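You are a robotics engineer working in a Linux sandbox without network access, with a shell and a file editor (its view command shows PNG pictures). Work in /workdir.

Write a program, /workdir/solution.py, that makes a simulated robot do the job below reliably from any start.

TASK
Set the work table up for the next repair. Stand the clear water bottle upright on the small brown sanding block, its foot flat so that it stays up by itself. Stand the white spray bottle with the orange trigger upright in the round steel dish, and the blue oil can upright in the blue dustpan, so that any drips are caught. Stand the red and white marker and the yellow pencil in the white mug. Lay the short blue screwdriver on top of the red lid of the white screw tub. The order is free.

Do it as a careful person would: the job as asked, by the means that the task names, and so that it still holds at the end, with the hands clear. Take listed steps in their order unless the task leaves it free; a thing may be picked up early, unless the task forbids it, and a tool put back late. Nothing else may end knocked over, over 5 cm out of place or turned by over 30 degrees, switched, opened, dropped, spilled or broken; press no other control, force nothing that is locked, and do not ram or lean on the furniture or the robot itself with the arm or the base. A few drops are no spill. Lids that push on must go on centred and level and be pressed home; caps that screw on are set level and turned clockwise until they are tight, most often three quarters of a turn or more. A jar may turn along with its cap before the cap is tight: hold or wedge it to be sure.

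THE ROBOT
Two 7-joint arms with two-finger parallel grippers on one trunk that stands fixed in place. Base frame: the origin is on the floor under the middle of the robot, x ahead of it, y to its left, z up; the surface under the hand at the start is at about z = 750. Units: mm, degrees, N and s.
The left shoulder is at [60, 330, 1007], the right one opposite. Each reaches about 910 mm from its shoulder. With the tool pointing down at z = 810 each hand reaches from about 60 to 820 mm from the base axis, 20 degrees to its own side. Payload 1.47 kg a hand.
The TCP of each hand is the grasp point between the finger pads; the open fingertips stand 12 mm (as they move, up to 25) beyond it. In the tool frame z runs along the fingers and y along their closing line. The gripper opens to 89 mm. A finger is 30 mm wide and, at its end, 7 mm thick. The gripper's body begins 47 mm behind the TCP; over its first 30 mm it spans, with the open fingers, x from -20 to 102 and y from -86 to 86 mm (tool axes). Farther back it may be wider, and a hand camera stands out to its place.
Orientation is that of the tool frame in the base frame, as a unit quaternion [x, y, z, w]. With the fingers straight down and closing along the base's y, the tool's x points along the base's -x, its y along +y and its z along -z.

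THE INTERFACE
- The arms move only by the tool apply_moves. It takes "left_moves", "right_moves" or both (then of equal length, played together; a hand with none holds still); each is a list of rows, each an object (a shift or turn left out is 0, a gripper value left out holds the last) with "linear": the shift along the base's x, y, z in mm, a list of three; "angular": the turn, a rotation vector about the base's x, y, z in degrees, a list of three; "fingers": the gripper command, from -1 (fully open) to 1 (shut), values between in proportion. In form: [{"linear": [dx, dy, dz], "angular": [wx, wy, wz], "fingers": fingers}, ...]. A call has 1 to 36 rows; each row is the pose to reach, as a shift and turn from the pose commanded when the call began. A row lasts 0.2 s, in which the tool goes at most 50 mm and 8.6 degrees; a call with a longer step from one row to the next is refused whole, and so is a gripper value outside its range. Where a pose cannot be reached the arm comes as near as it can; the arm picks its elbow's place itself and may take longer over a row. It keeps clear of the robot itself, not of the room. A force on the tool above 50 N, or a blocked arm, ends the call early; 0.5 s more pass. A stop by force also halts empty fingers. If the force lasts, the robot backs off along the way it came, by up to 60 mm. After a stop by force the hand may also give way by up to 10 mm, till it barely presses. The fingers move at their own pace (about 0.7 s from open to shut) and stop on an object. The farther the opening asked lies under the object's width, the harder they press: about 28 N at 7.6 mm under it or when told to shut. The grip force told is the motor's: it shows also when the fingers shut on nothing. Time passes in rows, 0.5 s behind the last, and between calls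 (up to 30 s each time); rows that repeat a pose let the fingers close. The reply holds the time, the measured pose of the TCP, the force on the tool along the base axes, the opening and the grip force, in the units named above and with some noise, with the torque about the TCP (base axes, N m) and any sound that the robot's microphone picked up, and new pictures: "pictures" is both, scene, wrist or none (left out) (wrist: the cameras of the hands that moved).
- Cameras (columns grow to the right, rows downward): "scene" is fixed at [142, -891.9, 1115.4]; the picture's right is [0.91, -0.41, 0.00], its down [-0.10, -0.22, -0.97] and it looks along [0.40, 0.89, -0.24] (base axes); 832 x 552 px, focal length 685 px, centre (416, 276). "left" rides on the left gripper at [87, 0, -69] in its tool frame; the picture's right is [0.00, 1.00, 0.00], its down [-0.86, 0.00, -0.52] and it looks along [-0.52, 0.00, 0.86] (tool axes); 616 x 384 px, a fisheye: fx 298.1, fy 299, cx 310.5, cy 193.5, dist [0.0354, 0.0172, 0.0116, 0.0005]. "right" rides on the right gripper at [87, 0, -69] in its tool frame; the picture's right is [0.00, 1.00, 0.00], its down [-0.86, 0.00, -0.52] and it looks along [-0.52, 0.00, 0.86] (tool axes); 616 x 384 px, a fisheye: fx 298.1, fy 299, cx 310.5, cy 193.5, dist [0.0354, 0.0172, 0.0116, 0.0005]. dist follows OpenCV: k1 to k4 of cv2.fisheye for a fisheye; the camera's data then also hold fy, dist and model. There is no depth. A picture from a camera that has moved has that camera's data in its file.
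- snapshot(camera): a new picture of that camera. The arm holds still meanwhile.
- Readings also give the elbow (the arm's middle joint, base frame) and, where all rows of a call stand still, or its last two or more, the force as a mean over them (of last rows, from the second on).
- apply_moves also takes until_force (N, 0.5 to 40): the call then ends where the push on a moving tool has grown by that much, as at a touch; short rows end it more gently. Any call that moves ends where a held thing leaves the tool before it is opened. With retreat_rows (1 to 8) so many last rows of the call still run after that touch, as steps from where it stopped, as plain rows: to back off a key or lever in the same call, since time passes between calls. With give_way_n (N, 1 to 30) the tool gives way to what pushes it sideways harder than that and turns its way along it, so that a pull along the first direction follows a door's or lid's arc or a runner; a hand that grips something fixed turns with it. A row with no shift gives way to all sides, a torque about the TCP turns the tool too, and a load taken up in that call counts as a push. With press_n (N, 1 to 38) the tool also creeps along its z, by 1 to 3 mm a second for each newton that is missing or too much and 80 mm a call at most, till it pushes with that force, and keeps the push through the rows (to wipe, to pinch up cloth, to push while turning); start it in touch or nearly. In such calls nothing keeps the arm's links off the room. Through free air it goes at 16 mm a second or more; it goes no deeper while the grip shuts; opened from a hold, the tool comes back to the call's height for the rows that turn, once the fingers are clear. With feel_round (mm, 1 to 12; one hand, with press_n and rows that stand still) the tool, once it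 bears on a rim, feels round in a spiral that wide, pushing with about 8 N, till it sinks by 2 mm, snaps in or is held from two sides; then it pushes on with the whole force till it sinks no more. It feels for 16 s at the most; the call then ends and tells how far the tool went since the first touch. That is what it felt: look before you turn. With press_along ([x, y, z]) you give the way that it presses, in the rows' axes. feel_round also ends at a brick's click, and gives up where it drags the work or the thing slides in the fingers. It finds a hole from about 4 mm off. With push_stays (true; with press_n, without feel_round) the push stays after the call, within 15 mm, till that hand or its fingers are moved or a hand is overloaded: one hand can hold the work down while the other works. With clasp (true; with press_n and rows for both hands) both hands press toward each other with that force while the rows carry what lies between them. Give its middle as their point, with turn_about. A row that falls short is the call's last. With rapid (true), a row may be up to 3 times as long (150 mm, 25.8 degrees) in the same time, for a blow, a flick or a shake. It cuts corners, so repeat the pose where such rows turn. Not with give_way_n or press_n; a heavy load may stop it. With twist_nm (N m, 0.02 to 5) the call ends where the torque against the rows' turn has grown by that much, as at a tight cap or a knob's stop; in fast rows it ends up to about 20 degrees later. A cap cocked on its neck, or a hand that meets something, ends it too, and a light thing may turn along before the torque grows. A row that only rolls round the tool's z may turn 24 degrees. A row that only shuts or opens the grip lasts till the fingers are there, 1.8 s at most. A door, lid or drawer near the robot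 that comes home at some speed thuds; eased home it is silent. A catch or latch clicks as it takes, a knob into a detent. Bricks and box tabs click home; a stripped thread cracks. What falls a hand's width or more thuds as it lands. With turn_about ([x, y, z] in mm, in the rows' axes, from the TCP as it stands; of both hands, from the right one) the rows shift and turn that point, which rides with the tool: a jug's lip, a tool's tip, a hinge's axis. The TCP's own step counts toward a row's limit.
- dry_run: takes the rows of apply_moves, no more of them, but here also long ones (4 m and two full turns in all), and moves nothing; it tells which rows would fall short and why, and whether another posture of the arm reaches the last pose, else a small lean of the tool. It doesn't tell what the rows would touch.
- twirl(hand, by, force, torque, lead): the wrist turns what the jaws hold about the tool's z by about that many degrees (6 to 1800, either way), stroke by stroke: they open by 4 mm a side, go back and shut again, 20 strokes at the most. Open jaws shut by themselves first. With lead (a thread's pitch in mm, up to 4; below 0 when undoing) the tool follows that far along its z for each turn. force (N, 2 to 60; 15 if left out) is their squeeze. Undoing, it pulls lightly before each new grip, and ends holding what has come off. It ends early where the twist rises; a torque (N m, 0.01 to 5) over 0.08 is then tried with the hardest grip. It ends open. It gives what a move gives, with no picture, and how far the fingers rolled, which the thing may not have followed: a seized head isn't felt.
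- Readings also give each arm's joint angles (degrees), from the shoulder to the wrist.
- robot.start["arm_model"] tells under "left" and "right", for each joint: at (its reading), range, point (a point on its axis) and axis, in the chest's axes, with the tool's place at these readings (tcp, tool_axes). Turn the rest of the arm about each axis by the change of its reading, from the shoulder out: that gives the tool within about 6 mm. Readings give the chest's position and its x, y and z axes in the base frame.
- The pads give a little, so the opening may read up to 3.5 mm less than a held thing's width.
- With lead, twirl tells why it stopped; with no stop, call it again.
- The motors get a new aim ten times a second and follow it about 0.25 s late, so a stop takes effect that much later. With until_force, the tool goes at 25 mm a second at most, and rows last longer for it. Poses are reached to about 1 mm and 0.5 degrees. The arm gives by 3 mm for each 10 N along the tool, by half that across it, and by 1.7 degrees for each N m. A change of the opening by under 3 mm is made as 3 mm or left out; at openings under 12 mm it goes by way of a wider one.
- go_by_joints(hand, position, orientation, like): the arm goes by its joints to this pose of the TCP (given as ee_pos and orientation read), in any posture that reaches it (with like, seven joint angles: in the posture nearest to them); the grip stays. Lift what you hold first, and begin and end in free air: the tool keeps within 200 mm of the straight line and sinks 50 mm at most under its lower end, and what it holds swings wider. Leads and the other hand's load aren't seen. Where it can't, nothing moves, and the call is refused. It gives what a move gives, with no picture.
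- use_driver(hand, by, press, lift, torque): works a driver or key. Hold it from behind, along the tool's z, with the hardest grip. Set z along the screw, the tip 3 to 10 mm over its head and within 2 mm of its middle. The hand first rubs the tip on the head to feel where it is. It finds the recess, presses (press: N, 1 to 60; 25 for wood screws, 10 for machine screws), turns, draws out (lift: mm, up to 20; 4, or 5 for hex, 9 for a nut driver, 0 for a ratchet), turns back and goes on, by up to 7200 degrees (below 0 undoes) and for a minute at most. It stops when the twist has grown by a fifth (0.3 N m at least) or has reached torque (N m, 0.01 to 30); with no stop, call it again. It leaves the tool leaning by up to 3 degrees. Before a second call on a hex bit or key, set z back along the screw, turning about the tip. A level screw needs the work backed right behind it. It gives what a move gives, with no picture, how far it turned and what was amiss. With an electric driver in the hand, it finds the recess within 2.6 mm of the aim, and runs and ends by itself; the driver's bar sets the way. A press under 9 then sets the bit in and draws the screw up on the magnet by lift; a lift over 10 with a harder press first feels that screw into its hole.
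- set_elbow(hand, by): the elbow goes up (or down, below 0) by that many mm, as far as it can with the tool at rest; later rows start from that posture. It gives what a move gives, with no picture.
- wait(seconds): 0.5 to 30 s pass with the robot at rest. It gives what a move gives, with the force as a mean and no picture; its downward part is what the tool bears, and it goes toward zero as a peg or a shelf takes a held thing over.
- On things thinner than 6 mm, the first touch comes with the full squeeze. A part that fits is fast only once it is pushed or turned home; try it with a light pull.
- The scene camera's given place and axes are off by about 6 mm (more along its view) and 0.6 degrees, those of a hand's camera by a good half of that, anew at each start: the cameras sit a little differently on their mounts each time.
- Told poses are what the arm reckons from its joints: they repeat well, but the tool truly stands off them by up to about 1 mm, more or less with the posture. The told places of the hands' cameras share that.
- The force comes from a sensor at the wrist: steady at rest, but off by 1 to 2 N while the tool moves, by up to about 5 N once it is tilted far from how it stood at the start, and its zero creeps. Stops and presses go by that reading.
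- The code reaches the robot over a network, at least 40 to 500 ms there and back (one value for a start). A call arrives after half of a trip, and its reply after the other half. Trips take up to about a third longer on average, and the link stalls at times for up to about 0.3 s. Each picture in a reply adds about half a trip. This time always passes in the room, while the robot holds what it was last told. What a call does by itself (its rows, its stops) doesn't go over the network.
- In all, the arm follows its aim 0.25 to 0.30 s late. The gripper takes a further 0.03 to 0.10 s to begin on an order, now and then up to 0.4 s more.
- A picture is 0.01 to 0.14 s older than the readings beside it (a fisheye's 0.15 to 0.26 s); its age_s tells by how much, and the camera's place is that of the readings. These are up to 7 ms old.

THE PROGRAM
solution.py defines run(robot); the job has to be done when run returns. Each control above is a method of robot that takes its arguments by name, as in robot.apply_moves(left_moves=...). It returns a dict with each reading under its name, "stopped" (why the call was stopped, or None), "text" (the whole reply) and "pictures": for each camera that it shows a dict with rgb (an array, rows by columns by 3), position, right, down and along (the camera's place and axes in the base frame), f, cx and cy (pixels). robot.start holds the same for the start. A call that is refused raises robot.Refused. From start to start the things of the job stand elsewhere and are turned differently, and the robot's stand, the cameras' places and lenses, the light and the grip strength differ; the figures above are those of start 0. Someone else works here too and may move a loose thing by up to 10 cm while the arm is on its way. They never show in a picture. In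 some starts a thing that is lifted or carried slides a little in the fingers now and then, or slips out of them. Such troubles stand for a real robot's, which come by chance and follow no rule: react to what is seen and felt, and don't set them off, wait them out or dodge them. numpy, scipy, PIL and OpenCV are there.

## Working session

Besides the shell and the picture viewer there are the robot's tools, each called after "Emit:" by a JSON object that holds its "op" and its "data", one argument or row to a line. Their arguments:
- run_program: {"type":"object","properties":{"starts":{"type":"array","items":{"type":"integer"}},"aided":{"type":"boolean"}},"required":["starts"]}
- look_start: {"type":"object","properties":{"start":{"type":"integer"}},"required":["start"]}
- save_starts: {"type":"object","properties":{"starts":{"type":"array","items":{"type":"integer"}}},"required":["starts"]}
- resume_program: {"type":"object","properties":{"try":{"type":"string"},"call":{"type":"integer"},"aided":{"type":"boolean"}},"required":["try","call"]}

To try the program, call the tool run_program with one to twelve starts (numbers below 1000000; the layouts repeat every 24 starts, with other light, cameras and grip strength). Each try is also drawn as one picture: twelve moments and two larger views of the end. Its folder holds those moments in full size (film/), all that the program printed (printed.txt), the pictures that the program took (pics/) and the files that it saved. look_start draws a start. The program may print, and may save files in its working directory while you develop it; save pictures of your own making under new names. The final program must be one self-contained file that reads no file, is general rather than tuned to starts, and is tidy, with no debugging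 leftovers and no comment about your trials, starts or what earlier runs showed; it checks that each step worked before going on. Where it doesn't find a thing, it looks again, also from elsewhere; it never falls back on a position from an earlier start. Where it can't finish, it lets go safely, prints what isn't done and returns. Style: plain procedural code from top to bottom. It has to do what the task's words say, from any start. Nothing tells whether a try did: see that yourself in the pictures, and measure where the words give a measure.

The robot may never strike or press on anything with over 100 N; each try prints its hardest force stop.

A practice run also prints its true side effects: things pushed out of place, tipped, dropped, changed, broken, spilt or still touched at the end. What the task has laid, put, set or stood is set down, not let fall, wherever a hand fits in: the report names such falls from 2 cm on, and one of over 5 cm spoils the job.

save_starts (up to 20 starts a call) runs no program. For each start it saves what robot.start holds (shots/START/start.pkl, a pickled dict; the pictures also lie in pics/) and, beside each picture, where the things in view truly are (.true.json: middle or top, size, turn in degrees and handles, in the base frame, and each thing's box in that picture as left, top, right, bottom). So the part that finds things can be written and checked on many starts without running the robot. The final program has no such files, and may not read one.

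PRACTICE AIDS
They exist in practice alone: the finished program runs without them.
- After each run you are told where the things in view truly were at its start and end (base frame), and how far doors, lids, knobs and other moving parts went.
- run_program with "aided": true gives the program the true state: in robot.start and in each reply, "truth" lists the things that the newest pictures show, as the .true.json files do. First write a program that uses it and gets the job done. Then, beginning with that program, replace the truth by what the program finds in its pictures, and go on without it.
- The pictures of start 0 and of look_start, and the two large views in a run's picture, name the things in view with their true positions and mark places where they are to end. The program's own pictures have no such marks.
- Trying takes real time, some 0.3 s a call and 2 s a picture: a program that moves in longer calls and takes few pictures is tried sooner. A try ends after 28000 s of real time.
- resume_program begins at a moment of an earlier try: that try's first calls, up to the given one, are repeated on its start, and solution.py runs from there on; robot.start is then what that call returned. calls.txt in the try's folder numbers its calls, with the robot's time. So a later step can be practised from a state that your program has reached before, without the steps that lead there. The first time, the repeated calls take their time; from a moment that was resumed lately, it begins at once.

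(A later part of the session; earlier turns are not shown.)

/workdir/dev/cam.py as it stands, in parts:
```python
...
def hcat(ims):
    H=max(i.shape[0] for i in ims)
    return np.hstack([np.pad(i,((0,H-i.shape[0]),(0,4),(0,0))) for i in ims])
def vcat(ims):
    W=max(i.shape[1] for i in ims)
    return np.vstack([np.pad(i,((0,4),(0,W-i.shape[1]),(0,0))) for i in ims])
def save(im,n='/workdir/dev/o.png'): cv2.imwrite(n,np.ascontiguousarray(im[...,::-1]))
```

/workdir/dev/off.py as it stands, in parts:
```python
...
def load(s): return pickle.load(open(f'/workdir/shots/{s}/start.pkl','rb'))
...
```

```bash
cd /workdir; cat src/b_arm.py
```

```text
# ---------------------------------------------------------------- the arms

def arm_model(start, hand):
    told = start["arm_model"][hand]
    points, axes = np.array(told["point"], float), np.array(told["axis"], float)
    axes /= np.linalg.norm(axes, axis=1, keepdims=True)
    twists = np.zeros((7, 4, 4))
    twists[:, :3, :3] = np.cross(np.eye(3), axes[:, None])
    twists[:, :3, 3] = np.cross(points, axes)
    chest, tool = shift(*start["chest position"]), shift(*told["tcp"])
    chest[:3, :3], tool[:3, :3] = np.transpose(start["chest axes"]), np.transpose(told["tool_axes"])
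    return {"at": np.array(told["at"]), "range": np.array(told["range"]), "points": points, "axes": axes,
            "twists": twists, "chest": chest, "tool": tool}


def forward(hand, joints):
    """The tool's pose, and a point and the axis of each joint, for one posture or an array of them."""
    arm = state["arms"][hand]
    angles = np.radians(joints - arm["at"])[..., None, None]
    links = np.eye(4) + np.sin(angles) * arm["twists"] + (1 - np.cos(angles)) * (arm["twists"] @ arm["twists"])
    link = arm["chest"]
    for i in range(7):
        link = links[..., i, :, :] = link @ links[..., i, :, :]
    turns = links[..., :3, :3]
    points = (turns @ arm["points"][..., None])[..., 0] + links[..., :3, 3]
    return link @ arm["tool"], points, (turns @ arm["axes"][..., None])[..., 0]


def track(hand, joints, poses, rounds, elbow_up=False):
    """Move the joints as little as possible to reach the poses, as the robot does; also tell which arrive."""
    for _ in range(rounds):
        tool, points, axes = forward(hand, joints)
        twist = np.cross(tool[..., :3, :3], poses[..., :3, :3], axis=-2).sum(-1) / 2
        error = np.concatenate([(poses - tool)[..., :3, 3] / 300, twist], -1)
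        effect = np.concatenate([np.cross(axes, tool[..., None, :3, 3] - points) / 300, axes], -1)
        if elbow_up:
            effect[..., 2, :] = 0
        damped = np.swapaxes(effect, -1, -2) @ effect + 0.002 * np.eye(6)
        step = np.degrees(effect @ np.linalg.solve(damped, error[..., None]))[..., 0]
        joints = joints + step / np.maximum(1, np.abs(step).max(-1, keepdims=True) / 25)
    return joints, np.abs(forward(hand, joints)[0] - poses)[..., :3, :].dot([100, 100, 100, 1]).max(-1) < 2


def inverse(hand, poses):
    """Postures with the elbow straight up that reach the poses, and which of them arrive."""
    wrist = poses[:, :3, 3] - 250 * poses[:, :3, 2] - forward(hand, np.zeros(7))[1][1]
    joints = np.tile([0.0, 10, 0, 100, 0, 70, 0], (len(poses), 1))
    joints[:, 0] = -SIDE[hand] * np.degrees(np.arctan2(wrist[:, 1], wrist[:, 0]))
    tool = forward(hand, joints)[0]
    swing = np.cross(tool[:, :3, 2], poses[:, :3, 2])
    swing *= 1 + 0.3 * np.sum(swing ** 2, axis=1, keepdims=True)
    level = Rotation.from_rotvec(swing).as_matrix() @ tool[:, :3, :3]
    roll = np.arctan2(np.sum(poses[:, :3, 0] * level[:, :, 1], 1), np.sum(poses[:, :3, 0] * level[:, :, 0], 1))
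    joints[:, 6] = -SIDE[hand] * np.degrees(roll)
    joints, arrived = track(hand, joints, poses, 12, elbow_up=True)
    return (joints + 180) % 360 - 180, arrived


def leeway(hand, joints):
    """How many degrees postures are from a joint's stop or from a stretched elbow."""
    low, high = state["arms"][hand]["range"].T.copy()
    low[3] = 22
    return np.minimum(joints - low, high - joints).min(-1)


def tip_reach(opening):
    """How far the fingertips stand beyond the TCP: they swing forward on their links as they close."""
    return np.sqrt(55 ** 2 - (opening / 2 - 9) ** 2) - 30


def hand_balls(opening):
    """Balls (x, y, z, radius) in the tool frame that cover the hand; the fingers come first."""
    tip, gap = tip_reach(opening), opening / 2
    balls = [(x, side * (gap + out), tip - back, radius) for side in (-1, 1)
             for out, back, radius, xs in ((4, 4, 4, (-11, -4, 4, 11)), (5, 14, 6, (-9, 0, 9)), (7, 27, 8, (-7, 7)),
                                           (12, 44, 13, (-3, 3)), (24, 62, 16, (0,))) for x in xs]
    balls += [(0, side * (gap + 22), -68, 20) for side in (-1, 1)]
    balls += [(x, y, -57, 11) for x in (-10, 10) for y in (-44, -22, 0, 22, 44)]
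    balls += [(0, y, z, radius) for y in (-26, 0, 26) for z, radius in ((-84, 30), (-116, 37))]
    return np.array(balls + [(0, 0, -155, 50), (-52, 0, -100, 23), (88, 0, -81, 24), (58, 0, -110, 16)], float)


def arm_balls(hand, joints, opening):
    """Centres and radii of balls that cover the hand and the arm in these postures."""
    tool, points, axes = forward(hand, joints)
    shoulder, elbow, wrist = points[..., 1, :], points[..., 3, :], points[..., 5, :]
    forearm, across = SIDE[hand] * axes[..., 4, :], axes[..., 5, :]
    links = [tool[..., :3, 3] - back * tool[..., :3, 2] for back in (200, 245, 280)]
    links += [wrist + back * forearm + out * across for back in (0, 70) for out in (-45, 45)]
    links += [wrist + back * forearm for back in (140, 210, 280)]
    links += [elbow + out * axes[..., 3, :] for out in (-35, 35)] + [(shoulder + elbow) / 2]
    balls = hand_balls(opening)
    centres = np.concatenate([apply(tool, balls[:, :3]), np.stack(links, -2)], -2)
    return centres, np.concatenate([balls[:, 3], [50] * 7, [58] * 3, [70] * 3])


def obstacles(hand, without=()):
    """A search tree of points on everything that this hand could run into."""
    other = HANDS[hand == "left"]
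    centres, radii = arm_balls(other, joints_of(other), FULL_OPENING)
    ways = np.array([way for way in np.ndindex(3, 3, 3) if way != (1, 1, 1)]) - 1.0
    ways /= np.linalg.norm(ways, axis=1, keepdims=True)
    clouds = [(centres[:, None] + (radii[:, None, None] + 25) * ways)[radii > 15].reshape(-1, 3), state["clutter"]]
    clouds += [apply(pose, state["skins"][name]) for name, pose in state["things"].items() if name not in without]
    return cKDTree(np.vstack(clouds))


def distance(tree, points):
    return np.minimum(tree.query(points, distance_upper_bound=130)[0], 130)


def clearance(hand, joints, opening, tree):
    """The least gap between the arm and the obstacles, the table top or the room beyond the table's ends."""
    centres, radii = arm_balls(hand, joints, opening)
    gaps = distance(tree, centres)
    gaps = np.minimum(gaps, np.where(radii > 15, centres[..., 2] - TABLE, np.inf))
    gaps = np.minimum(gaps, np.minimum(centres[..., 1] + 560, 800 - centres[..., 1]))
    return (gaps - radii).min(-1)


def load_clearance(tools, name, grip, tree):
    """The least gap between a held thing and the obstacles."""
    return distance(tree, apply(tools @ np.linalg.inv(grip), state["hulls"][name])).min(-1)


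# ---------------------------------------------------------------- moving

def reading(hand, what):
    return state["reply"][f"{hand}_{what}"]


def joints_of(hand):
    return np.array(reading(hand, "joint angles"), float)


def tool_of(hand):
    pose = shift(*reading(hand, "ee_pos"))
    pose[:3, :3] = Rotation.from_quat(reading(hand, "orientation")).as_matrix()
    return pose


def command(control, **arguments):
    """Call one of the robot's controls and keep its reply."""
    robot = state["robot"]
    try:
        reply = getattr(robot, control)(**arguments)
    except robot.Refused as refusal:
        raise Trouble(f"{control} was refused: {refusal}")
    state["reply"] = {**state["reply"], **reply}
    return reply


def play(hand, poses, opening=None, **options):
    """Send poses of the tool as rows, and tell why the robot stopped early, if it did."""
    for first in range(0, len(poses), 36):
        start = tool_of(hand)
        rows = [{"linear": (pose - start)[:3, 3].tolist(), "angular": turn_between(start, pose).tolist()}
                for pose in poses[first:first + 36]]
        if opening is not None:
            rows = [dict(row, fingers=1 - 2 * opening / FULL_OPENING) for row in rows]
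        stopped = command("apply_moves", **{f"{hand}_moves": rows}, **options)["stopped"]
        if stopped:
            return stopped
    return None


def line(start, end, pace=30.0):
    """Poses from start to end that set off and arrive softly, with pace mm a row at the most."""
    way, swing = (end - start)[:3, 3], turn_between(start, end)
    count = int(1.6 * max(np.linalg.norm(way) / pace, np.linalg.norm(swing) / 7)) + 2
    shares = (1 - np.cos(np.pi * np.arange(1, count + 1) / count)) / 2
    poses = moved([start] * count, shares[:, None] * way)
    poses[:, :3, :3] = Rotation.from_rotvec(shares[:, None] * swing, degrees=True).as_matrix() @ start[:3, :3]
    return poses


def follow(hand, poses, opening=None):
    stopped = play(hand, [*poses, poses[-1]], opening)
    if stopped:
        raise Trouble(f"the {hand} arm stopped: {stopped}")
    if np.linalg.norm((tool_of(hand) - poses[-1])[:3, 3]) > 6:
        raise Trouble(f"the {hand} arm fell short of its aim")


def glide(hand, pose, pace=30.0, opening=None):
    follow(hand, line(tool_of(hand), pose, pace), opening)


def feel_down(hand, depth, force, pace):
    """Sink by up to depth and tell whether the hand, or what it holds, touched something."""
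    start, count = tool_of(hand), int(depth / pace) + 1
    poses = moved([start] * count, -depth * np.arange(1, count + 1)[:, None] / count * UP)
    return bool(play(hand, [*poses, poses[-1]], until_force=force))


def set_fingers(hand, opening):
    row = {"fingers": 1 - 2 * opening / FULL_OPENING}
    command("apply_moves", **{f"{hand}_moves": [row] * 4})
    return reading(hand, "opening")


def route(hand, target, opening, load=None):
    """Postures that lead to the target posture with the most room, straight or by way of higher ones."""
    start = joints_of(hand)
    tree = obstacles(hand, without=load[:1] if load else ())
    ends = forward(hand, np.array([start, target]))[0]
    ways = [[]]
    for rise in (70, 140, 220, 320):
        high, arrived = track(hand, np.array([start, target]), moved(ends, rise * UP), 12)
        high = [[posture] if good else [] for posture, good in zip(high, arrived & (leeway(hand, high) > 3))]
        ways += [high[0], high[1], high[0] + high[1], high[0] + [state["home"][hand]] + high[1]]
    best, most = None, -np.inf
    for way in ways:
        stops = [start, *way, target]
        joints = np.vstack([np.linspace(a, b, int(np.abs(b - a).max() / 3) + 2) for a, b in zip(stops, stops[1:])])
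        tools = forward(hand, joints)[0]
        gaps = np.minimum(clearance(hand, joints, opening, tree), tools[:, 2, 3] - TABLE - 30)
        if load:
            gaps = np.minimum(gaps, load_clearance(tools, *load, tree))
            gaps = np.minimum(gaps, apply(tools @ np.linalg.inv(load[1]), state["hulls"][load[0]])[..., 2].min(-1) - TABLE)
        spare = gaps.min() - min(30, gaps[0] - 3, gaps[-1] - 3)
        if spare > most:
            best, most = stops[1:], spare
        if spare >= 0:
            break
    if most < -15:
        raise Trouble(f"the {hand} arm has no clear way")
    return best


def travel(hand, target, load=None):
    """Go to a posture through free air, in hops short enough to keep to the checked path."""
    for stop in route(hand, target, reading(hand, "opening"), load):
        start = joints_of(hand)
        for joints in np.linspace(start, stop, int(np.abs(stop - start)[:6].max() / 45) + 2)[1:]:
            pose = forward(hand, joints)[0]
            reply = command("go_by_joints", hand=hand, position=pose[:3, 3].tolist(), like=joints.tolist(),
                            orientation=Rotation.from_matrix(pose[:3, :3]).as_quat().tolist())
            if reply["stopped"]:
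                raise Trouble(f"the {hand} arm stopped: {reply['stopped']}")


def go_home(hand):
    if np.abs(joints_of(hand) - state["home"][hand]).max() > 5:
        travel(hand, state["home"][hand])
```

```bash
cd /workdir; cat src/d_plan.py src/e_steps.py
```

```text
# ---------------------------------------------------------------- planning

def open_for(name):
    return WIDTH[name] + (36 if name in UPRIGHT else 28)


def pinch(name, point, yaw, tilt, sink):
    """The tool's pose in a thing's frame, with the pads on this point and their lowest edge sink below it."""
    sine, cosine = np.sin(np.radians(abs(tilt))), np.cos(np.radians(tilt))
    inward = min(sink / max(sine, 1e-6), 30) / 2
    beyond = tip_reach(WIDTH[name]) - (sink - inward * sine) / cosine
    return shift(*point) @ pointing(yaw, tilt) @ shift(np.sign(tilt) * (15 - inward), 0, -beyond)


def grips(name):
    """The ways to grip a thing, and a cost for each."""
    if name == "bottle":
        ways = [(pinch(name, (0, 0, 207), yaw, tilt, 14), tilt / 5)
                for yaw in range(0, 360, 15) for tilt in (0, 25)]
    elif name == "spray":
        ways = [(pinch(name, (0, 0, 249), yaw, tilt, 19), abs(tilt) / 5)
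                for yaw in (0, 180) for tilt in (-20, 0, 20, 35)]
    elif name == "can":
        ways = [(pinch(name, (0, 0, 102), yaw + skew, tilt, 7.5), abs(skew) / 12 + abs(abs(tilt) - 10) / 20)
                for yaw, tilts in ((0, (0, -8, -16, -25)), (180, (30, 40, 50))) for tilt in tilts
                for skew in (-25, 0, 25)]
    elif name == "screwdriver":
        ways = [(pinch(name, (x, 0, 15), yaw, tilt, 13), abs(tilt) / 15 + abs(x - 18) / 8)
                for x in (10, 18, 26) for yaw in (0, 180) for tilt in (-15, 0, 15, 25, 35, 45)]
    else:
        radius, spots = (9, (-54, -48)) if name == "marker" else (4, (-62, -50, -38))
        ways = [(turn("z", yaw) @ pinch(name, (x, 0, radius), 0, tilt, radius - 0.8),
                 abs(tilt - 35) / 10 + (x - spots[0]) / 8)
                for x in spots for yaw in (0, 180) for tilt in (25, 35, 45)]
        ways += [(pinch(name, (x, 0, radius), yaw, 0, radius - 0.8), abs(x) / 15)
                 for x in (-50, -25, 0, 25, 50) for yaw in (0, 180)]
    return np.array([way for way, _ in ways]), np.array([cost for _, cost in ways])


def goal_poses(name):
    """The poses in which a thing may be let go at its goal, and a cost for each."""
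    goal = state["things"][GOALS[name]] @ shift(z=FLOOR[GOALS[name]])
    yaws = [turn("z", yaw) for yaw in range(0, 360, 18)]
    if name in HALF_LENGTH:
        centred = shift(-HALF_LENGTH[name], 0, -WIDTH[name] / 2)
        ways = [(goal @ yaw @ shift(-lean, aside) @ turn("y", 90 + lean) @ centred @ turn("z", end),
                 abs(lean - 16) / 8 + abs(aside) / 12)
                for yaw in yaws for lean in (8, 16) for end in (0, 180)
                for aside in ((0,) if name == "marker" else (-16, 0, 16))]
    elif name == "can":
        ways = [(goal @ shift(x, y) @ yaw, np.hypot(x + 10, y) / 10)
                for yaw in yaws for x, y in ((-10, 0), (-10, -30), (-10, 30))]
    elif name == "screwdriver":
        ways = [(goal @ yaw @ shift(-8), 0) for yaw in yaws]
    else:
        ways = [(goal @ yaw, 0) for yaw in yaws]
    return np.array([way for way, _ in ways]), np.array([cost for _, cost in ways], float)


def way_out(name, tools, at_goal):
    """The offset from a pose that grips a thing to the pose from which the open hand comes and to which it leaves."""
    if name in UPRIGHT:
        return -70 * tools[..., :3, 2]
    if name in HALF_LENGTH and at_goal:
        return 40 * UP - 50 * tools[..., :3, 2]
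    return 60 * UP - 25 * tools[..., :3, 2]


def hover_height(name):
    """How far above its place a thing is held before it is lowered."""
    return {"mug": 125, "dish": 50}.get(GOALS[name], 30)


def rate(hand, tools, offsets, opening, tree):
    """Postures for poses of the tool, and a cost that is infinite unless the arm can go from them along the offsets."""
    joints, good = inverse(hand, tools)
    costs = np.full(len(tools), np.inf)
    good = np.flatnonzero(good & (leeway(hand, joints) > 8))
    if not len(good):
        return joints, costs
    room, free = clearance(hand, joints[good], opening, tree), leeway(hand, joints[good])
    for offset in offsets:
        path = joints[good]
        for share in (1 / 3, 2 / 3, 1):
            path, arrived = track(hand, path, moved(tools, share * offset)[good], 4)
            room = np.minimum(room, clearance(hand, path, opening, tree))
            free = np.minimum(free, np.where(arrived, leeway(hand, path), 0))
    wrist = np.maximum(0, 20 - np.abs(joints[good, 5])) / 3 + np.maximum(0, np.abs(joints[good, 4]) - 70) / 20
    cost = np.maximum(0, 30 - room) / 5 + np.maximum(0, 12 - room) + np.maximum(0, 28 - free) / 3 + wrist
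    costs[good] = np.where((room > 1.5) & (free > 8), cost, np.inf)
    return joints, costs


def carry_path(hand, name, grip, joints, target, target_joints):
    """The lowest clear path that carries an upright thing to a pose above its place, or None."""
    start = forward(hand, joints)[0]
    tree = obstacles(hand, without=(name,))
    sweep = forward(hand, np.linspace(joints, target_joints, 20))[0]
    yaws = np.unwrap([heading(tool) for tool in sweep], period=360)
    way = (target - start)[:3, 3]
    count = int(np.clip(max(np.linalg.norm(way) / 14, abs(yaws[-1] - yaws[0]) / 4.5), 8, 70))
    shares = (1 - np.cos(np.pi * np.arange(count + 1) / count)) / 2
    level = np.array([turn("z", share * (yaws[-1] - yaws[0])) @ start for share in shares])
    level[:, :3, 3] = start[:3, 3] + shares[:, None] * way
    foot = (start @ np.linalg.inv(grip))[2, 3] - TABLE
    aside = np.cross(way, UP) / max(np.linalg.norm(way[:2]), 1)
    options = sorted(((height, bend) for height in (35, 50, 65, 85, 110, 135, 165, 200) for bend in
                      (0, -50, 50, -100, 100, -160, 160)), key=lambda option: option[0] + abs(option[1]) / 5)
    paths = np.array([moved(level, bend * np.sin(np.pi * shares)[:, None] * aside) for _, bend in options])
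    paths[..., 2, 3] = np.maximum([[start[2, 3] - foot + height] for height, _ in options], target[2, 3])
    tries = 0
    for path in paths:
        if tries == 6 or load_clearance(path[::2], name, grip, tree).min() < 18:
            continue
        tries += 1
        poses = np.concatenate([line(start, path[0], 20), path, line(path[-1], target, 20)])
        postures, good = [joints], True
        for pose in poses:
            posture, arrived = track(hand, postures[-1], pose, 3)
            good = good and arrived and np.abs(posture - postures[-1]).max() < 20
            postures.append(posture)
        postures = np.array(postures)
        if good and leeway(hand, postures).min() > 6 and clearance(hand, postures, WIDTH[name], tree).min() > 3:
            return poses
    return None


def pick_costs(hand, name, tools):
    """Postures and costs for taking hold of a thing with the tool in these poses."""
    tree = obstacles(hand, without=(name,))
    return rate(hand, tools, [way_out(name, tools, at_goal=False)], open_for(name), tree)


def place_costs(hand, name, ways, targets):
    """Postures and costs, by grip and target pose, for setting a thing down."""
    poses, costs = targets
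    tools = poses[None] @ ways[:, None]
    costs = np.where((tools[..., 2, 2] < -0.35) & (tools[..., 2, 3] >= poses[:, 2, 3]), costs, np.inf)
    tree = obstacles(hand, without=(name, GOALS[name]))
    room = distance(tree, apply(poses, state["hulls"][name])).min(-1)
    costs = costs + np.maximum(0, 20 - room) / 3
    usable = np.isfinite(costs)
    postures = np.zeros((*costs.shape, 7))
    if usable.any():
        tree = tree if name == "screwdriver" else obstacles(hand, without=(name,))
        offsets = [hover_height(name) * UP, way_out(name, tools[usable], at_goal=True)]
        postures[usable], more = rate(hand, tools[usable], offsets, open_for(name), tree)
        costs[usable] += more
    return postures, costs


def plan(name, targets):
    """The best hand, grip and posture with which to take a thing to one of the target poses, or None."""
    options = []
    ways, costs = grips(name)
    for hand in HANDS:
        starts, more = pick_costs(hand, name, state["things"][name] @ ways)
        usable = [i for i in np.argsort(costs + more)[:16] if np.isfinite(more[i])]
        if not usable:
            continue
        ends, totals = place_costs(hand, name, ways[usable], targets)
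        totals += (costs + more)[usable, None] + np.abs(ends - starts[usable, None]).sum(-1) / 80
        options += [(totals[k, j], hand, ways[i], starts[i], targets[0][j], ends[k, j])
                    for k, i in enumerate(usable) for j in np.argsort(totals[k])[:2] if np.isfinite(totals[k, j])]
    for cost, hand, grip, posture, pose, end in sorted(options, key=lambda option: option[0])[:10]:
        above = moved(pose @ grip, hover_height(name) * UP)
        if name not in UPRIGHT or carry_path(hand, name, grip, posture, above, end) is not None:
            return {"cost": cost, "hand": hand, "grip": grip, "posture": posture, "pose": pose, "end": end}
    return None


def relay_poses(name):
    """Free places on the table from which a thing can be taken to its goal with a fresh grip, and their costs."""
    front = np.sort([pose[0, 3] for pose in state["things"].values()])[1]
    poses = np.array([shift(x, y, TABLE) @ turn("z", yaw) for x in front + np.arange(50, 200, 35)
                      for y in range(-160, 241, 40) for yaw in range(0, 360, 30)])
    room = distance(obstacles("left", without=(name,)), apply(poses, state["hulls"][name])).min(-1)
    costs = np.maximum(0, 70 - room) / 6 + np.linalg.norm((poses - state["things"][name])[:, :2, 3], axis=1) / 100
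    roomy = [i for i in np.argsort(costs)[:120] if room[i] > 20]
    poses, onward = poses[roomy], np.full(len(roomy), np.inf)
    ways, own = grips(name)
    for hand in HANDS if roomy else ():
        ending = own + place_costs(hand, name, ways, goal_poses(name))[1].min(1)
        for i in np.argsort(ending)[:6]:
            onward = np.minimum(onward, ending[i] + pick_costs(hand, name, poses @ ways[i])[1])
    best = np.argsort(costs[roomy] + onward)[:40]
    return poses[best], (costs[roomy] + onward)[best]


# ---------------------------------------------------------------- the steps

def held_pose(hand, grip):
    return tool_of(hand) @ np.linalg.inv(grip)


def differ(name, one, other):
    """How far the points of a thing lie apart in two poses, at the most."""
    if name in ("bottle", "dish", "tub"):
        return np.linalg.norm((one - other)[:3, 3])
    points = np.vstack([part for _, part in SHAPES[name]])
    return np.linalg.norm(apply(one, points) - apply(other, points), axis=1).max()


def check_hold(hand, name):
    if abs(reading(hand, "opening") - WIDTH[name] + 1) > (3.5 if name == "pencil" else 6):
        raise Trouble(f"the {name} is not in the {hand} hand (opening {reading(hand, 'opening')} mm)")


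def take(name, way):
    """Grip a thing as planned and lift it a little."""
    hand, grip = way["hand"], way["grip"]
    planned = state["things"][name]
    out = way_out(name, planned @ grip, at_goal=False)
    set_fingers(hand, open_for(name))
    travel(hand, track(hand, way["posture"], moved(planned @ grip, out), 8)[0])
    look(hand, name)
    if differ(name, planned, state["things"][name]) > 20:
        raise Trouble(f"the {name} has been moved")
    aim = state["things"][name]
    tool = aim @ grip
    early = 10 * UP if name not in UPRIGHT else 0 * UP
    glide(hand, moved(tool, early), pace=16)
    look(hand, name)
    if differ(name, aim, state["things"][name]) > 8:
        glide(hand, moved(tool, out))
        raise Trouble(f"the {name} has been moved")
    if name not in UPRIGHT:
        touched = feel_down(hand, 14, force=4, pace=1.5)
        note("touch", touched, (tool_of(hand) - tool)[:3, 3].round(1), reading(hand, "ft_force"))
        if touched and tool_of(hand)[2, 3] > tool[2, 3] + 3:
            glide(hand, moved(tool, out))
            raise Trouble(f"the fingers met something above the {name}")
        glide(hand, moved(tool_of(hand), UP) if touched else tool)
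    set_fingers(hand, 0)
    note("grip", name, reading(hand, "opening"), reading(hand, "grasp_force"))
    state["held"] = hand, name, np.linalg.inv(state["things"][name]) @ tool_of(hand)
    check_hold(hand, name)
    glide(hand, moved(tool_of(hand), (25 if name in UPRIGHT else 50) * UP), pace=12)
    check_hold(hand, name)
    look(hand, name)


def bring(name, targets):
    """Carry the held thing to just above one of the target poses and return that pose."""
    hand, _, grip = state["held"]
    ends, costs = place_costs(hand, name, grip[None], targets)
    costs = costs[0] + np.abs(ends[0] - joints_of(hand)).sum(-1) / 80
    for i in [i for i in np.argsort(costs)[:8] if np.isfinite(costs[i])]:
        above = moved(targets[0][i] @ grip, hover_height(name) * UP)
        if name not in UPRIGHT:
            travel(hand, track(hand, ends[0, i], above, 8)[0], load=(name, grip))
            return targets[0][i]
        path = carry_path(hand, name, grip, joints_of(hand), above, ends[0, i])
        if path is not None:
            note("carry height", round((path @ np.linalg.inv(grip))[:, 2, 3].max() - TABLE), len(path))
            follow(hand, path)
            return targets[0][i]
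    raise Trouble(f"the {hand} hand finds no way to set the {name} down")


def set_down(name, pose):
    """Lower the held thing into this pose until it touches, let go and draw back."""
    hand, _, grip = state["held"]
    tool = pose @ grip
    glide(hand, moved(tool, 10 * UP), pace=14)
    touched = feel_down(hand, 22, force=4, pace=1.5)
    note("place touch", touched, (tool_of(hand) - tool)[:3, 3].round(1), reading(hand, "ft_force"))
    set_fingers(hand, open_for(name))
    state["things"][name], state["held"] = held_pose(hand, grip), None
    glide(hand, moved(tool_of(hand), way_out(name, tool, at_goal=True)), pace=16)
    look(hand, name)


def shift_thing(name, way, targets):
    go_home(HANDS[way["hand"] == "left"])
    take(name, way)
    pose = bring(name, targets())
    goal = state["things"][GOALS[name]]
    check_hold(way["hand"], name)
    look(way["hand"], GOALS[name])
    if differ(GOALS[name], goal, state["things"][GOALS[name]]) > 5:
        note("goal moved")
        pose = bring(name, targets())
    set_down(name, pose)


def put_away(name):
    way = plan(name, goal_poses(name))
    if way is None or way["cost"] > 25:
        places = relay_poses(name)
        first = plan(name, places)
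        if first is not None:
            note("relay", name, first["hand"], round(first["cost"]))
            shift_thing(name, first, lambda: places)
            way = plan(name, goal_poses(name))
    if way is None:
        raise Trouble(f"no hand can take the {name} to the {GOALS[name]}")
    note("plan", name, way["hand"], round(way["cost"]), round(np.degrees(np.arcsin(way["grip"][2, 0]))))
    shift_thing(name, way, lambda: goal_poses(name))


def run(robot):
    state.clear()
    state.update(robot=robot, reply=dict(robot.start), things={}, clutter=np.zeros((0, 3)), held=None,
                 arms={hand: arm_model(robot.start, hand) for hand in HANDS},
                 skins={name: skin(name, 6) for name in SHAPES},
                 hulls={name: skin(name, 18 if name in UPRIGHT else 10) for name in GOALS})
    state["home"] = {hand: inverse(hand, (shift(380, SIDE[hand] * 330, 1160) @ pointing(0, 10))[None])[0][0]
                     for hand in HANDS}
    survey()
    for name in GOALS:
        for attempt in range(3):
            try:
                put_away(name)
                break
            except Trouble as trouble:
                note("TROUBLE", trouble)
                if state["held"]:
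                    hand = state["held"][0]
                    state["held"] = None
                    set_fingers(hand, 70)
                    look(hand, name)
    for hand in HANDS:
        go_home(hand)
        look(hand, None)
```

```bash
cd /workdir; for f in build truth aided logwrap lg off tplan cam; do echo "#### $f"; cat dev/$f.py; done
```

```text
#### build
import sys,glob
mode=sys.argv[1]
R=lambda f:open('/workdir/'+f).read()
parts=sorted(glob.glob('/workdir/src/[a-e]_*.py'))
if mode=='aided': parts=[p for p in parts if '/c_' not in p]
s=''.join(open(p).read() for p in parts)
if mode=='aided': s+='\n\n'+R('dev/truth.py')+R('dev/aided.py')+R('dev/logwrap.py')
elif mode=='log': s+='\n\n'+R('dev/truth.py')+R('dev/logwrap.py')
else: s=''.join(l for l in s.splitlines(True) if not l.strip().startswith('note('))
compile(s,'solution','exec');open('/workdir/solution.py','w').write(s);print(mode,len(s.splitlines()),'lines')
#### truth
NAMES={'marker pen':'marker','mug':'mug','pencil':'pencil','oil can':'can','dustpan':'pan','stubby screwdriver':'screwdriver','water bottle':'bottle','sanding block':'block','degreaser spray':'spray','steel parts dish':'dish'}
OFF={'mug':-18,'can':30,'pan':58}
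def from_truth(things):
    out={};fan=None
    for t in things:
        n=NAMES.get(t['name'])
        if t['name']=='lid' and t['size'][0]>100:
            out['tub']=shift(t['centre'][0],t['centre'][1],750)
        if n:
            out[n]=shift(t['centre'][0],t['centre'][1],t['foot_top_z'][0] if abs(t['foot_top_z'][0]-750)>1.5 else 750)@turn('z',t['yaw'])@shift(OFF.get(n,0))
            if n in HALF_LENGTH and t['foot_top_z'][1]-t['foot_top_z'][0]>60:
                h=t['foot_top_z'][1]-t['foot_top_z'][0]
                el=np.degrees(np.arcsin(min(1,(h-WIDTH[n]*.4)/2/HALF_LENGTH[n])))
                P=shift(*t['centre'])@turn('z',t['yaw'])
                sg=1
                if 'mug' in state.get('things',{}):
                    sg=np.sign((P[:2,3]-state['things']['mug'][:2,3])@P[:2,0]) or 1
                out[n]=P@turn('y',-sg*el)@shift(z=-WIDTH[n]/2)
    return out
def fan_cloud(tub):
    o=tub[:3,3]-[760,-10,750]
    g=np.array([(x,y,z) for x in range(598,660,10) for y in range(265,450,10) for z in range(750,935,10)],float)
    g=(g-[606,353,0])@turn('z',5)[:3,:3].T+[606,353,0]
    h=np.array([(x,y,z) for x in range(660,1000,15) for y in range(290,480,15) for z in range(750,900 if x<780 else 1010,15)],float)
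    s=np.array([(x,y,z) for x in range(520,610,10) for y in range(-520,-430,10) for z in range(750,800,10)],float)
    return np.vstack([g,h,s])+o
#### aided
def look(hand, name):
    reply = command("snapshot", camera=hand)
    found = from_truth(reply["truth"])
    for n, pose in found.items():
        if state["held"] and state["held"][1] == n:
            continue
        old = state["things"].get(n)
        if n in ("bottle", "dish", "tub") and old is not None:
            pose[:3, :3] = old[:3, :3]
        state["things"][n] = pose

def survey():
    state["things"] = from_truth(state["robot"].start["truth"])
    state["clutter"] = fan_cloud(state["things"]["tub"])
    for hand in HANDS:
        for x, y, z, yaw, tilt in ((520, 130, 1130, -20, 20), (600, 330, 1130, 0, 30), (470, 480, 1130, 20, 15)):
            s = SIDE[hand]
            if hand == "right" and y > 400: y = 400
            travel(hand, inverse(hand, (shift(x, s * y, z) @ pointing(s * yaw, tilt))[None])[0][0])
            look(hand, None)
        go_home(hand)
#### logwrap
import pickle as _pickle, time as _time, traceback as _tb
_log = []; _last = {}
def note(*a):
    print('[%d %.0fs]' % (len(_log), state["reply"]["clock"]), *a)
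class _Spy:
    def __init__(s, r): s.r = r; s.start = r.start; s.Refused = r.Refused
    def __getattr__(s, n):
        def f(**k):
            t = _time.time(); out = getattr(s.r, n)(**k)
            e = {a: b for a, b in out.items() if a != 'text'}
            e['call'] = n; e['args'] = {a: (b if not a.endswith('moves') else len(b)) for a, b in k.items()}; e['real'] = _time.time() - t
            e['held'] = state.get('held'); e['things'] = dict(state.get('things', {}))
            _log.append(e)
            if out.get('stopped') and 'until_force' not in k: note('STOPPED', out['stopped'])
            for a in out:
                if 'sound' in a: note('SOUND', out[a])
            for t in out.get('truth', []):
                key = t['name'] + (str(t['size'][0]) if t['name'] == 'lid' else '')
                if 'size' not in t or key in ('screw', 'base plate'): continue
                h = state.get('held'); mine = h and (NAMES.get(key) == h[1] or (key == 'lid32.0' and h[1] == 'bottle'))
                c = np.array(t['centre'])
                if mine and key != 'lid32.0':
                    T = tool_of_reply(out, h[0])
                    if T is not None:
                        rel = np.linalg.inv(T)[:3] @ np.r_[c, 1]
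                        if 'rel' in _last and np.linalg.norm(rel - _last['rel']) > 3.5: note('  ~slid', key, _last['rel'].round(), '->', rel.round(), c, 'tilt', t['tilt'], 'open', out[h[0] + '_opening'])
                        if 'rel' not in _last or np.linalg.norm(rel - _last['rel']) > 3.5: _last['rel'] = rel
                elif not mine and key in _last and np.linalg.norm(c - _last[key]) > 3:
                    note('  ~moved', key, _last[key], '->', c, 'tilt', t['tilt'], 'yaw', t['yaw'])
                if mine or key not in _last or np.linalg.norm(c - _last[key]) > 3: _last[key] = c
            if not state.get('held'): _last.pop('rel', None)
            return out
        return f
def tool_of_reply(r, h):
    if h + '_ee_pos' not in r: return None
    T = shift(*r[h + '_ee_pos']); T[:3, :3] = Rotation.from_quat(r[h + '_orientation']).as_matrix(); return T
_run = run
def run(robot):
    t = _time.time(); _log.clear(); _last.clear()
    try:
        _run(_Spy(robot))
    except Exception:
        print(_tb.format_exc())
    print('real %.0f s, cpu %.0f, in calls %.0f' % (_time.time() - t, _time.process_time(), sum(e['real'] for e in _log)))
    for e in _log:
        for p in e.get('pictures', {}).values():
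            p['png'] = cv2.imencode('.png', p['rgb'])[1].tobytes()
        e['pictures'] = {c: {a: b for a, b in p.items() if a != 'rgb'} for c, p in e.get('pictures', {}).items()}
    _pickle.dump((robot.start, _log), open('log.pkl', 'wb'))
#### lg
import pickle,glob,cv2,numpy as np
def logof(run):
    d=glob.glob(f'/workdir/runs/{int(run):03d}_*')[0]
    st,L=pickle.load(open(d+'/log.pkl','rb'))
    for e in L:
        for p in e['pictures'].values(): p['rgb']=cv2.imdecode(np.frombuffer(p['png'],np.uint8),1)
    return st,L
#### off
import sys,json,pickle,time
sys.path.insert(0,'/workdir/dev')
import glob
src=''.join(open(f).read() for f in sorted(glob.glob('/workdir/src/[a-e]_*.py')))
exec(compile(src,'src','exec'));exec(open('/workdir/dev/truth.py').read())
np.set_printoptions(precision=1,suppress=True,linewidth=200)
def load(s): return pickle.load(open(f'/workdir/shots/{s}/start.pkl','rb'))
def true_start(s):
    return [t for c in ('scene','left','right') for t in json.load(open(f'/workdir/shots/{s}/pics/000_{c}.true.json'))['things']]
SK={n:skin(n,6) for n in SHAPES};HU={n:skin(n,18 if n in UPRIGHT else 10) for n in GOALS}
def setup(s):
    st=load(s);state.clear()
    state.update(reply=dict(st),arms={h:arm_model(st,h) for h in HANDS},skins=SK,hulls=HU)
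    state['things']=from_truth(true_start(s));state['clutter']=fan_cloud(state['things']['tub'])
    state['home']={h:inverse(h,(shift(360,SIDE[h]*330,1170)@pointing(0,10))[None])[0][0] for h in HANDS}
    for h in HANDS: state['reply'][h+'_joint angles']=state['home'][h]
#### tplan
from off import *
def desc(T): return 'yaw%4.0f tilt%3.0f'%(heading(T),np.degrees(np.arcsin(T[2,0])))
for s in map(int,sys.argv[1:]):
    setup(s);out=[]
    for n in GOALS:
        t=time.time();p=plan(n,goal_poses(n));tag=''
        if p is None:
            p=plan(n,relay_poses(n));tag='relay '
            if p is not None:
                tag+='%s %.0f '%(p['hand'][0],p['cost']);state['things'][n]=p['pose'];p=plan(n,goal_poses(n))
        if p is None: out.append(f'{n[:4]} {tag}NONE');continue
        out.append('%s %s%s %.0f t%.0f (%.0fs)'%(n[:4],tag,p['hand'][0],p['cost'],np.degrees(np.arcsin(p['grip'][2,0])),time.time()-t))
        state['things'][n]=p['pose']
    print(s,' | '.join(out),flush=True)
#### cam
import numpy as np,cv2
def project(pic,P):
    d=np.asarray(P,float)-pic['position']
    x,y,z=d@pic['right'],d@pic['down'],d@pic['along']
    if 'dist' not in pic:
        return np.stack([pic['cx']+pic['f']*x/z,pic['cy']+pic['f']*y/z],-1)
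    r=np.hypot(x,y)+1e-9;th=np.arctan2(r,z);k=pic['dist'];t2=th*th
    s=th*(1+t2*(k[0]+t2*(k[1]+t2*(k[2]+t2*k[3]))))/r
    return np.stack([pic['cx']+pic['f']*x*s,pic['cy']+pic['fy']*y*s],-1)
def rect(pic,o,u,v,ur,vr,s=3,grid=10):
    "picture resampled on plane o+a*u+b*v ; a rightwards, b upwards"
    a=np.arange(ur[0],ur[1],1/s);b=np.arange(vr[1],vr[0],-1/s)
    P=np.array(o,float)+a[None,:,None]*np.array(u,float)+b[:,None,None]*np.array(v,float)
    uv=project(pic,P).astype(np.float32)
    im=cv2.remap(pic['rgb'],uv[...,0],uv[...,1],cv2.INTER_CUBIC)
    if grid:
        ov=im.copy()
        for g in range(int(np.ceil(ur[0]/grid))*grid,ur[1],grid):
            x=int((g-ur[0])*s);cv2.line(ov,(x,0),(x,9999),(0,255,0) if g%(5*grid) else (255,0,255),1)
        for g in range(int(np.ceil(vr[0]/grid))*grid,vr[1],grid):
            y=int((vr[1]-g)*s);cv2.line(ov,(0,y),(9999,y),(0,255,0) if g%(5*grid) else (255,0,255),1)
        im=cv2.addWeighted(im,.7,ov,.3,0)
        for g in range(int(np.ceil(ur[0]/grid/5))*grid*5,ur[1],grid*5):cv2.putText(im,str(g),(int((g-ur[0])*s),12),0,.45,(255,255,0),1)
        for g in range(int(np.ceil(vr[0]/grid/5))*grid*5,vr[1],grid*5):cv2.putText(im,str(g),(0,int((vr[1]-g)*s)),0,.45,(255,255,0),1)
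    return im
def hcat(ims):
    H=max(i.shape[0] for i in ims)
    return np.hstack([np.pad(i,((0,H-i.shape[0]),(0,4),(0,0))) for i in ims])
def vcat(ims):
    W=max(i.shape[1] for i in ims)
    return np.vstack([np.pad(i,((0,4),(0,W-i.shape[1]),(0,0))) for i in ims])
def save(im,n='/workdir/dev/o.png'): cv2.imwrite(n,np.ascontiguousarray(im[...,::-1]))
```

```bash
cd /workdir; cat > dev/lg.py <<'E'
import pickle,glob,cv2,numpy as np
def logof(run,start=None):
    d=glob.glob(f'/workdir/runs/{int(run):03d}_start'+('*' if start is None else str(start)))[0]
    st,L=pickle.load(open(d+'/log.pkl','rb'))
    for e in L:
        for p in e['pictures'].values(): p['rgb']=cv2.imdecode(np.frombuffer(p['png'],np.uint8),1)
    return st,L
E
cd dev; python -c "
from lg import *;from cam import *
st,L=logof(6,0)
P=[(i,c,p) for i,e in enumerate(L) for c,p in e['pictures'].items()]
print(len(P),[ (i,c) for i,c,p in P]); print({k:v for k,v in P[0][2].items() if k not in('rgb','png')})
ims=[p['rgb'] for i,c,p in P[:6]]
save(vcat([hcat(ims[:3]),hcat(ims[3:6])]))
print(L[P[0][0]]['truth'][:3])
"
```

```text
48 [(1, 'left'), (3, 'left'), (5, 'left'), (9, 'right'), (11, 'right'), (13, 'right'), (18, 'right'), (20, 'right'), (25, 'right'), (33, 'right'), (38, 'right'), (42, 'right'), (44, 'right'), (49, 'right'), (51, 'right'), (56, 'right'), (60, 'right'), (62, 'right'), (67, 'right'), (74, 'right'), (79, 'right'), (82, 'right'), (84, 'right'), (89, 'right'), (96, 'right'), (101, 'right'), (107, 'left'), (109, 'left'), (112, 'left'), (114, 'left'), (119, 'left'), (123, 'left'), (125, 'left'), (128, 'left'), (131, 'left'), (136, 'left'), (140, 'left'), (142, 'left'), (145, 'left'), (147, 'left'), (152, 'left'), (156, 'right'), (158, 'right'), (161, 'right'), (163, 'right'), (168, 'right'),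 (169, 'left'), (171, 'right')]
{'position': array([ 574.3,  109.3, 1224.4]), 'right': array([-0.3408, -0.9402,  0.0019]), 'down': array([-0.9219,  0.3346,  0.1951]), 'along': array([-0.1841,  0.0648, -0.9807]), 'f': 298.1, 'cx': 310.5, 'cy': 193.5, 'fy': 299.0, 'dist': array([0.0354, 0.0172, 0.0116, 0.0005]), 'model': 'fisheye', 'age_s': 0.202}
[{'name': 'marker pen', 'centre': [482.0, -269.0, 759.0], 'size': [135.0, 20.0, 18.0], 'yaw': 73.0, 'tilt': 0, 'foot_top_z': [750.0, 768.0]}, {'name': 'mug', 'centre': [618.0, 0.0, 797.0], 'size': [116.0, 78.0, 95.0], 'yaw': 0.0, 'tilt': 0, 'foot_top_z': [750.0, 845.0], 'handles': [[672.0, 0.0, 805.0]]}, {'name': 'pencil', 'centre': [426.0, -97.0, 754.0], 'size': [172.0, 8.0, 8.0], 'yaw': 136.0, 'tilt': 0, 'foot_top_z': [750.0, 758.0]}]
```

View /workdir/dev/o.png

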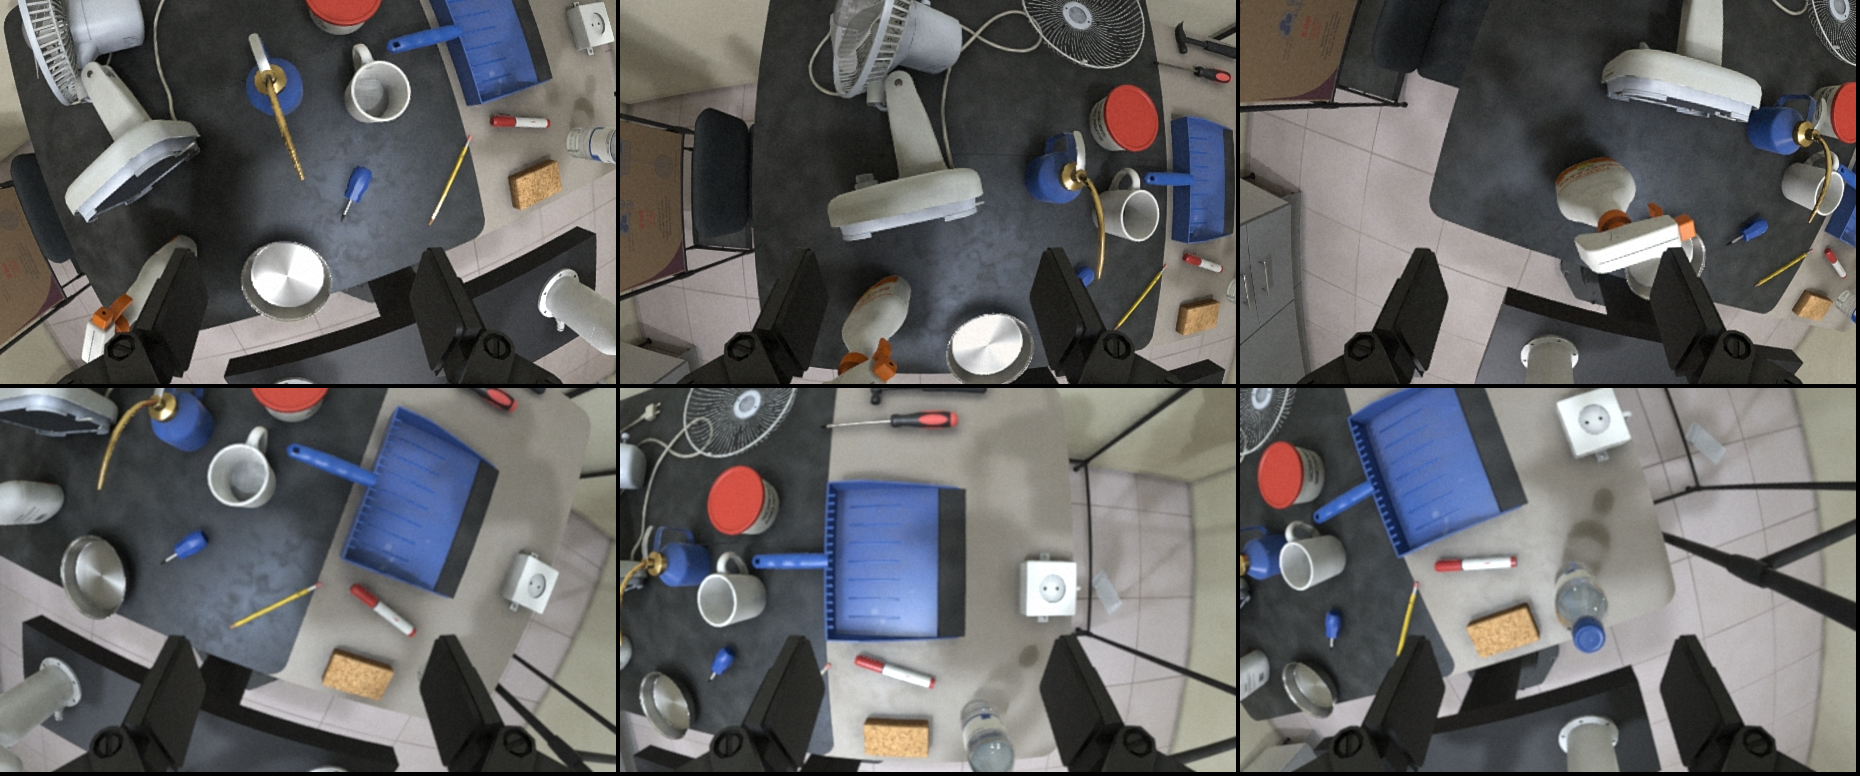

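```bash
cd /workdir/dev; python -c "
from lg import *;from cam import *
st,L=logof(6,0)
P=[(i,c,p) for i,e in enumerate(L) for c,p in e['pictures'].items()]
ims=[cv2.resize(p['rgb'],None,fx=.62,fy=.62,interpolation=cv2.INTER_AREA) for i,c,p in P[6:46]]
save(vcat([hcat(ims[k:k+5]) for k in range(0,40,5)]))
"
```

```text
(no output)
```

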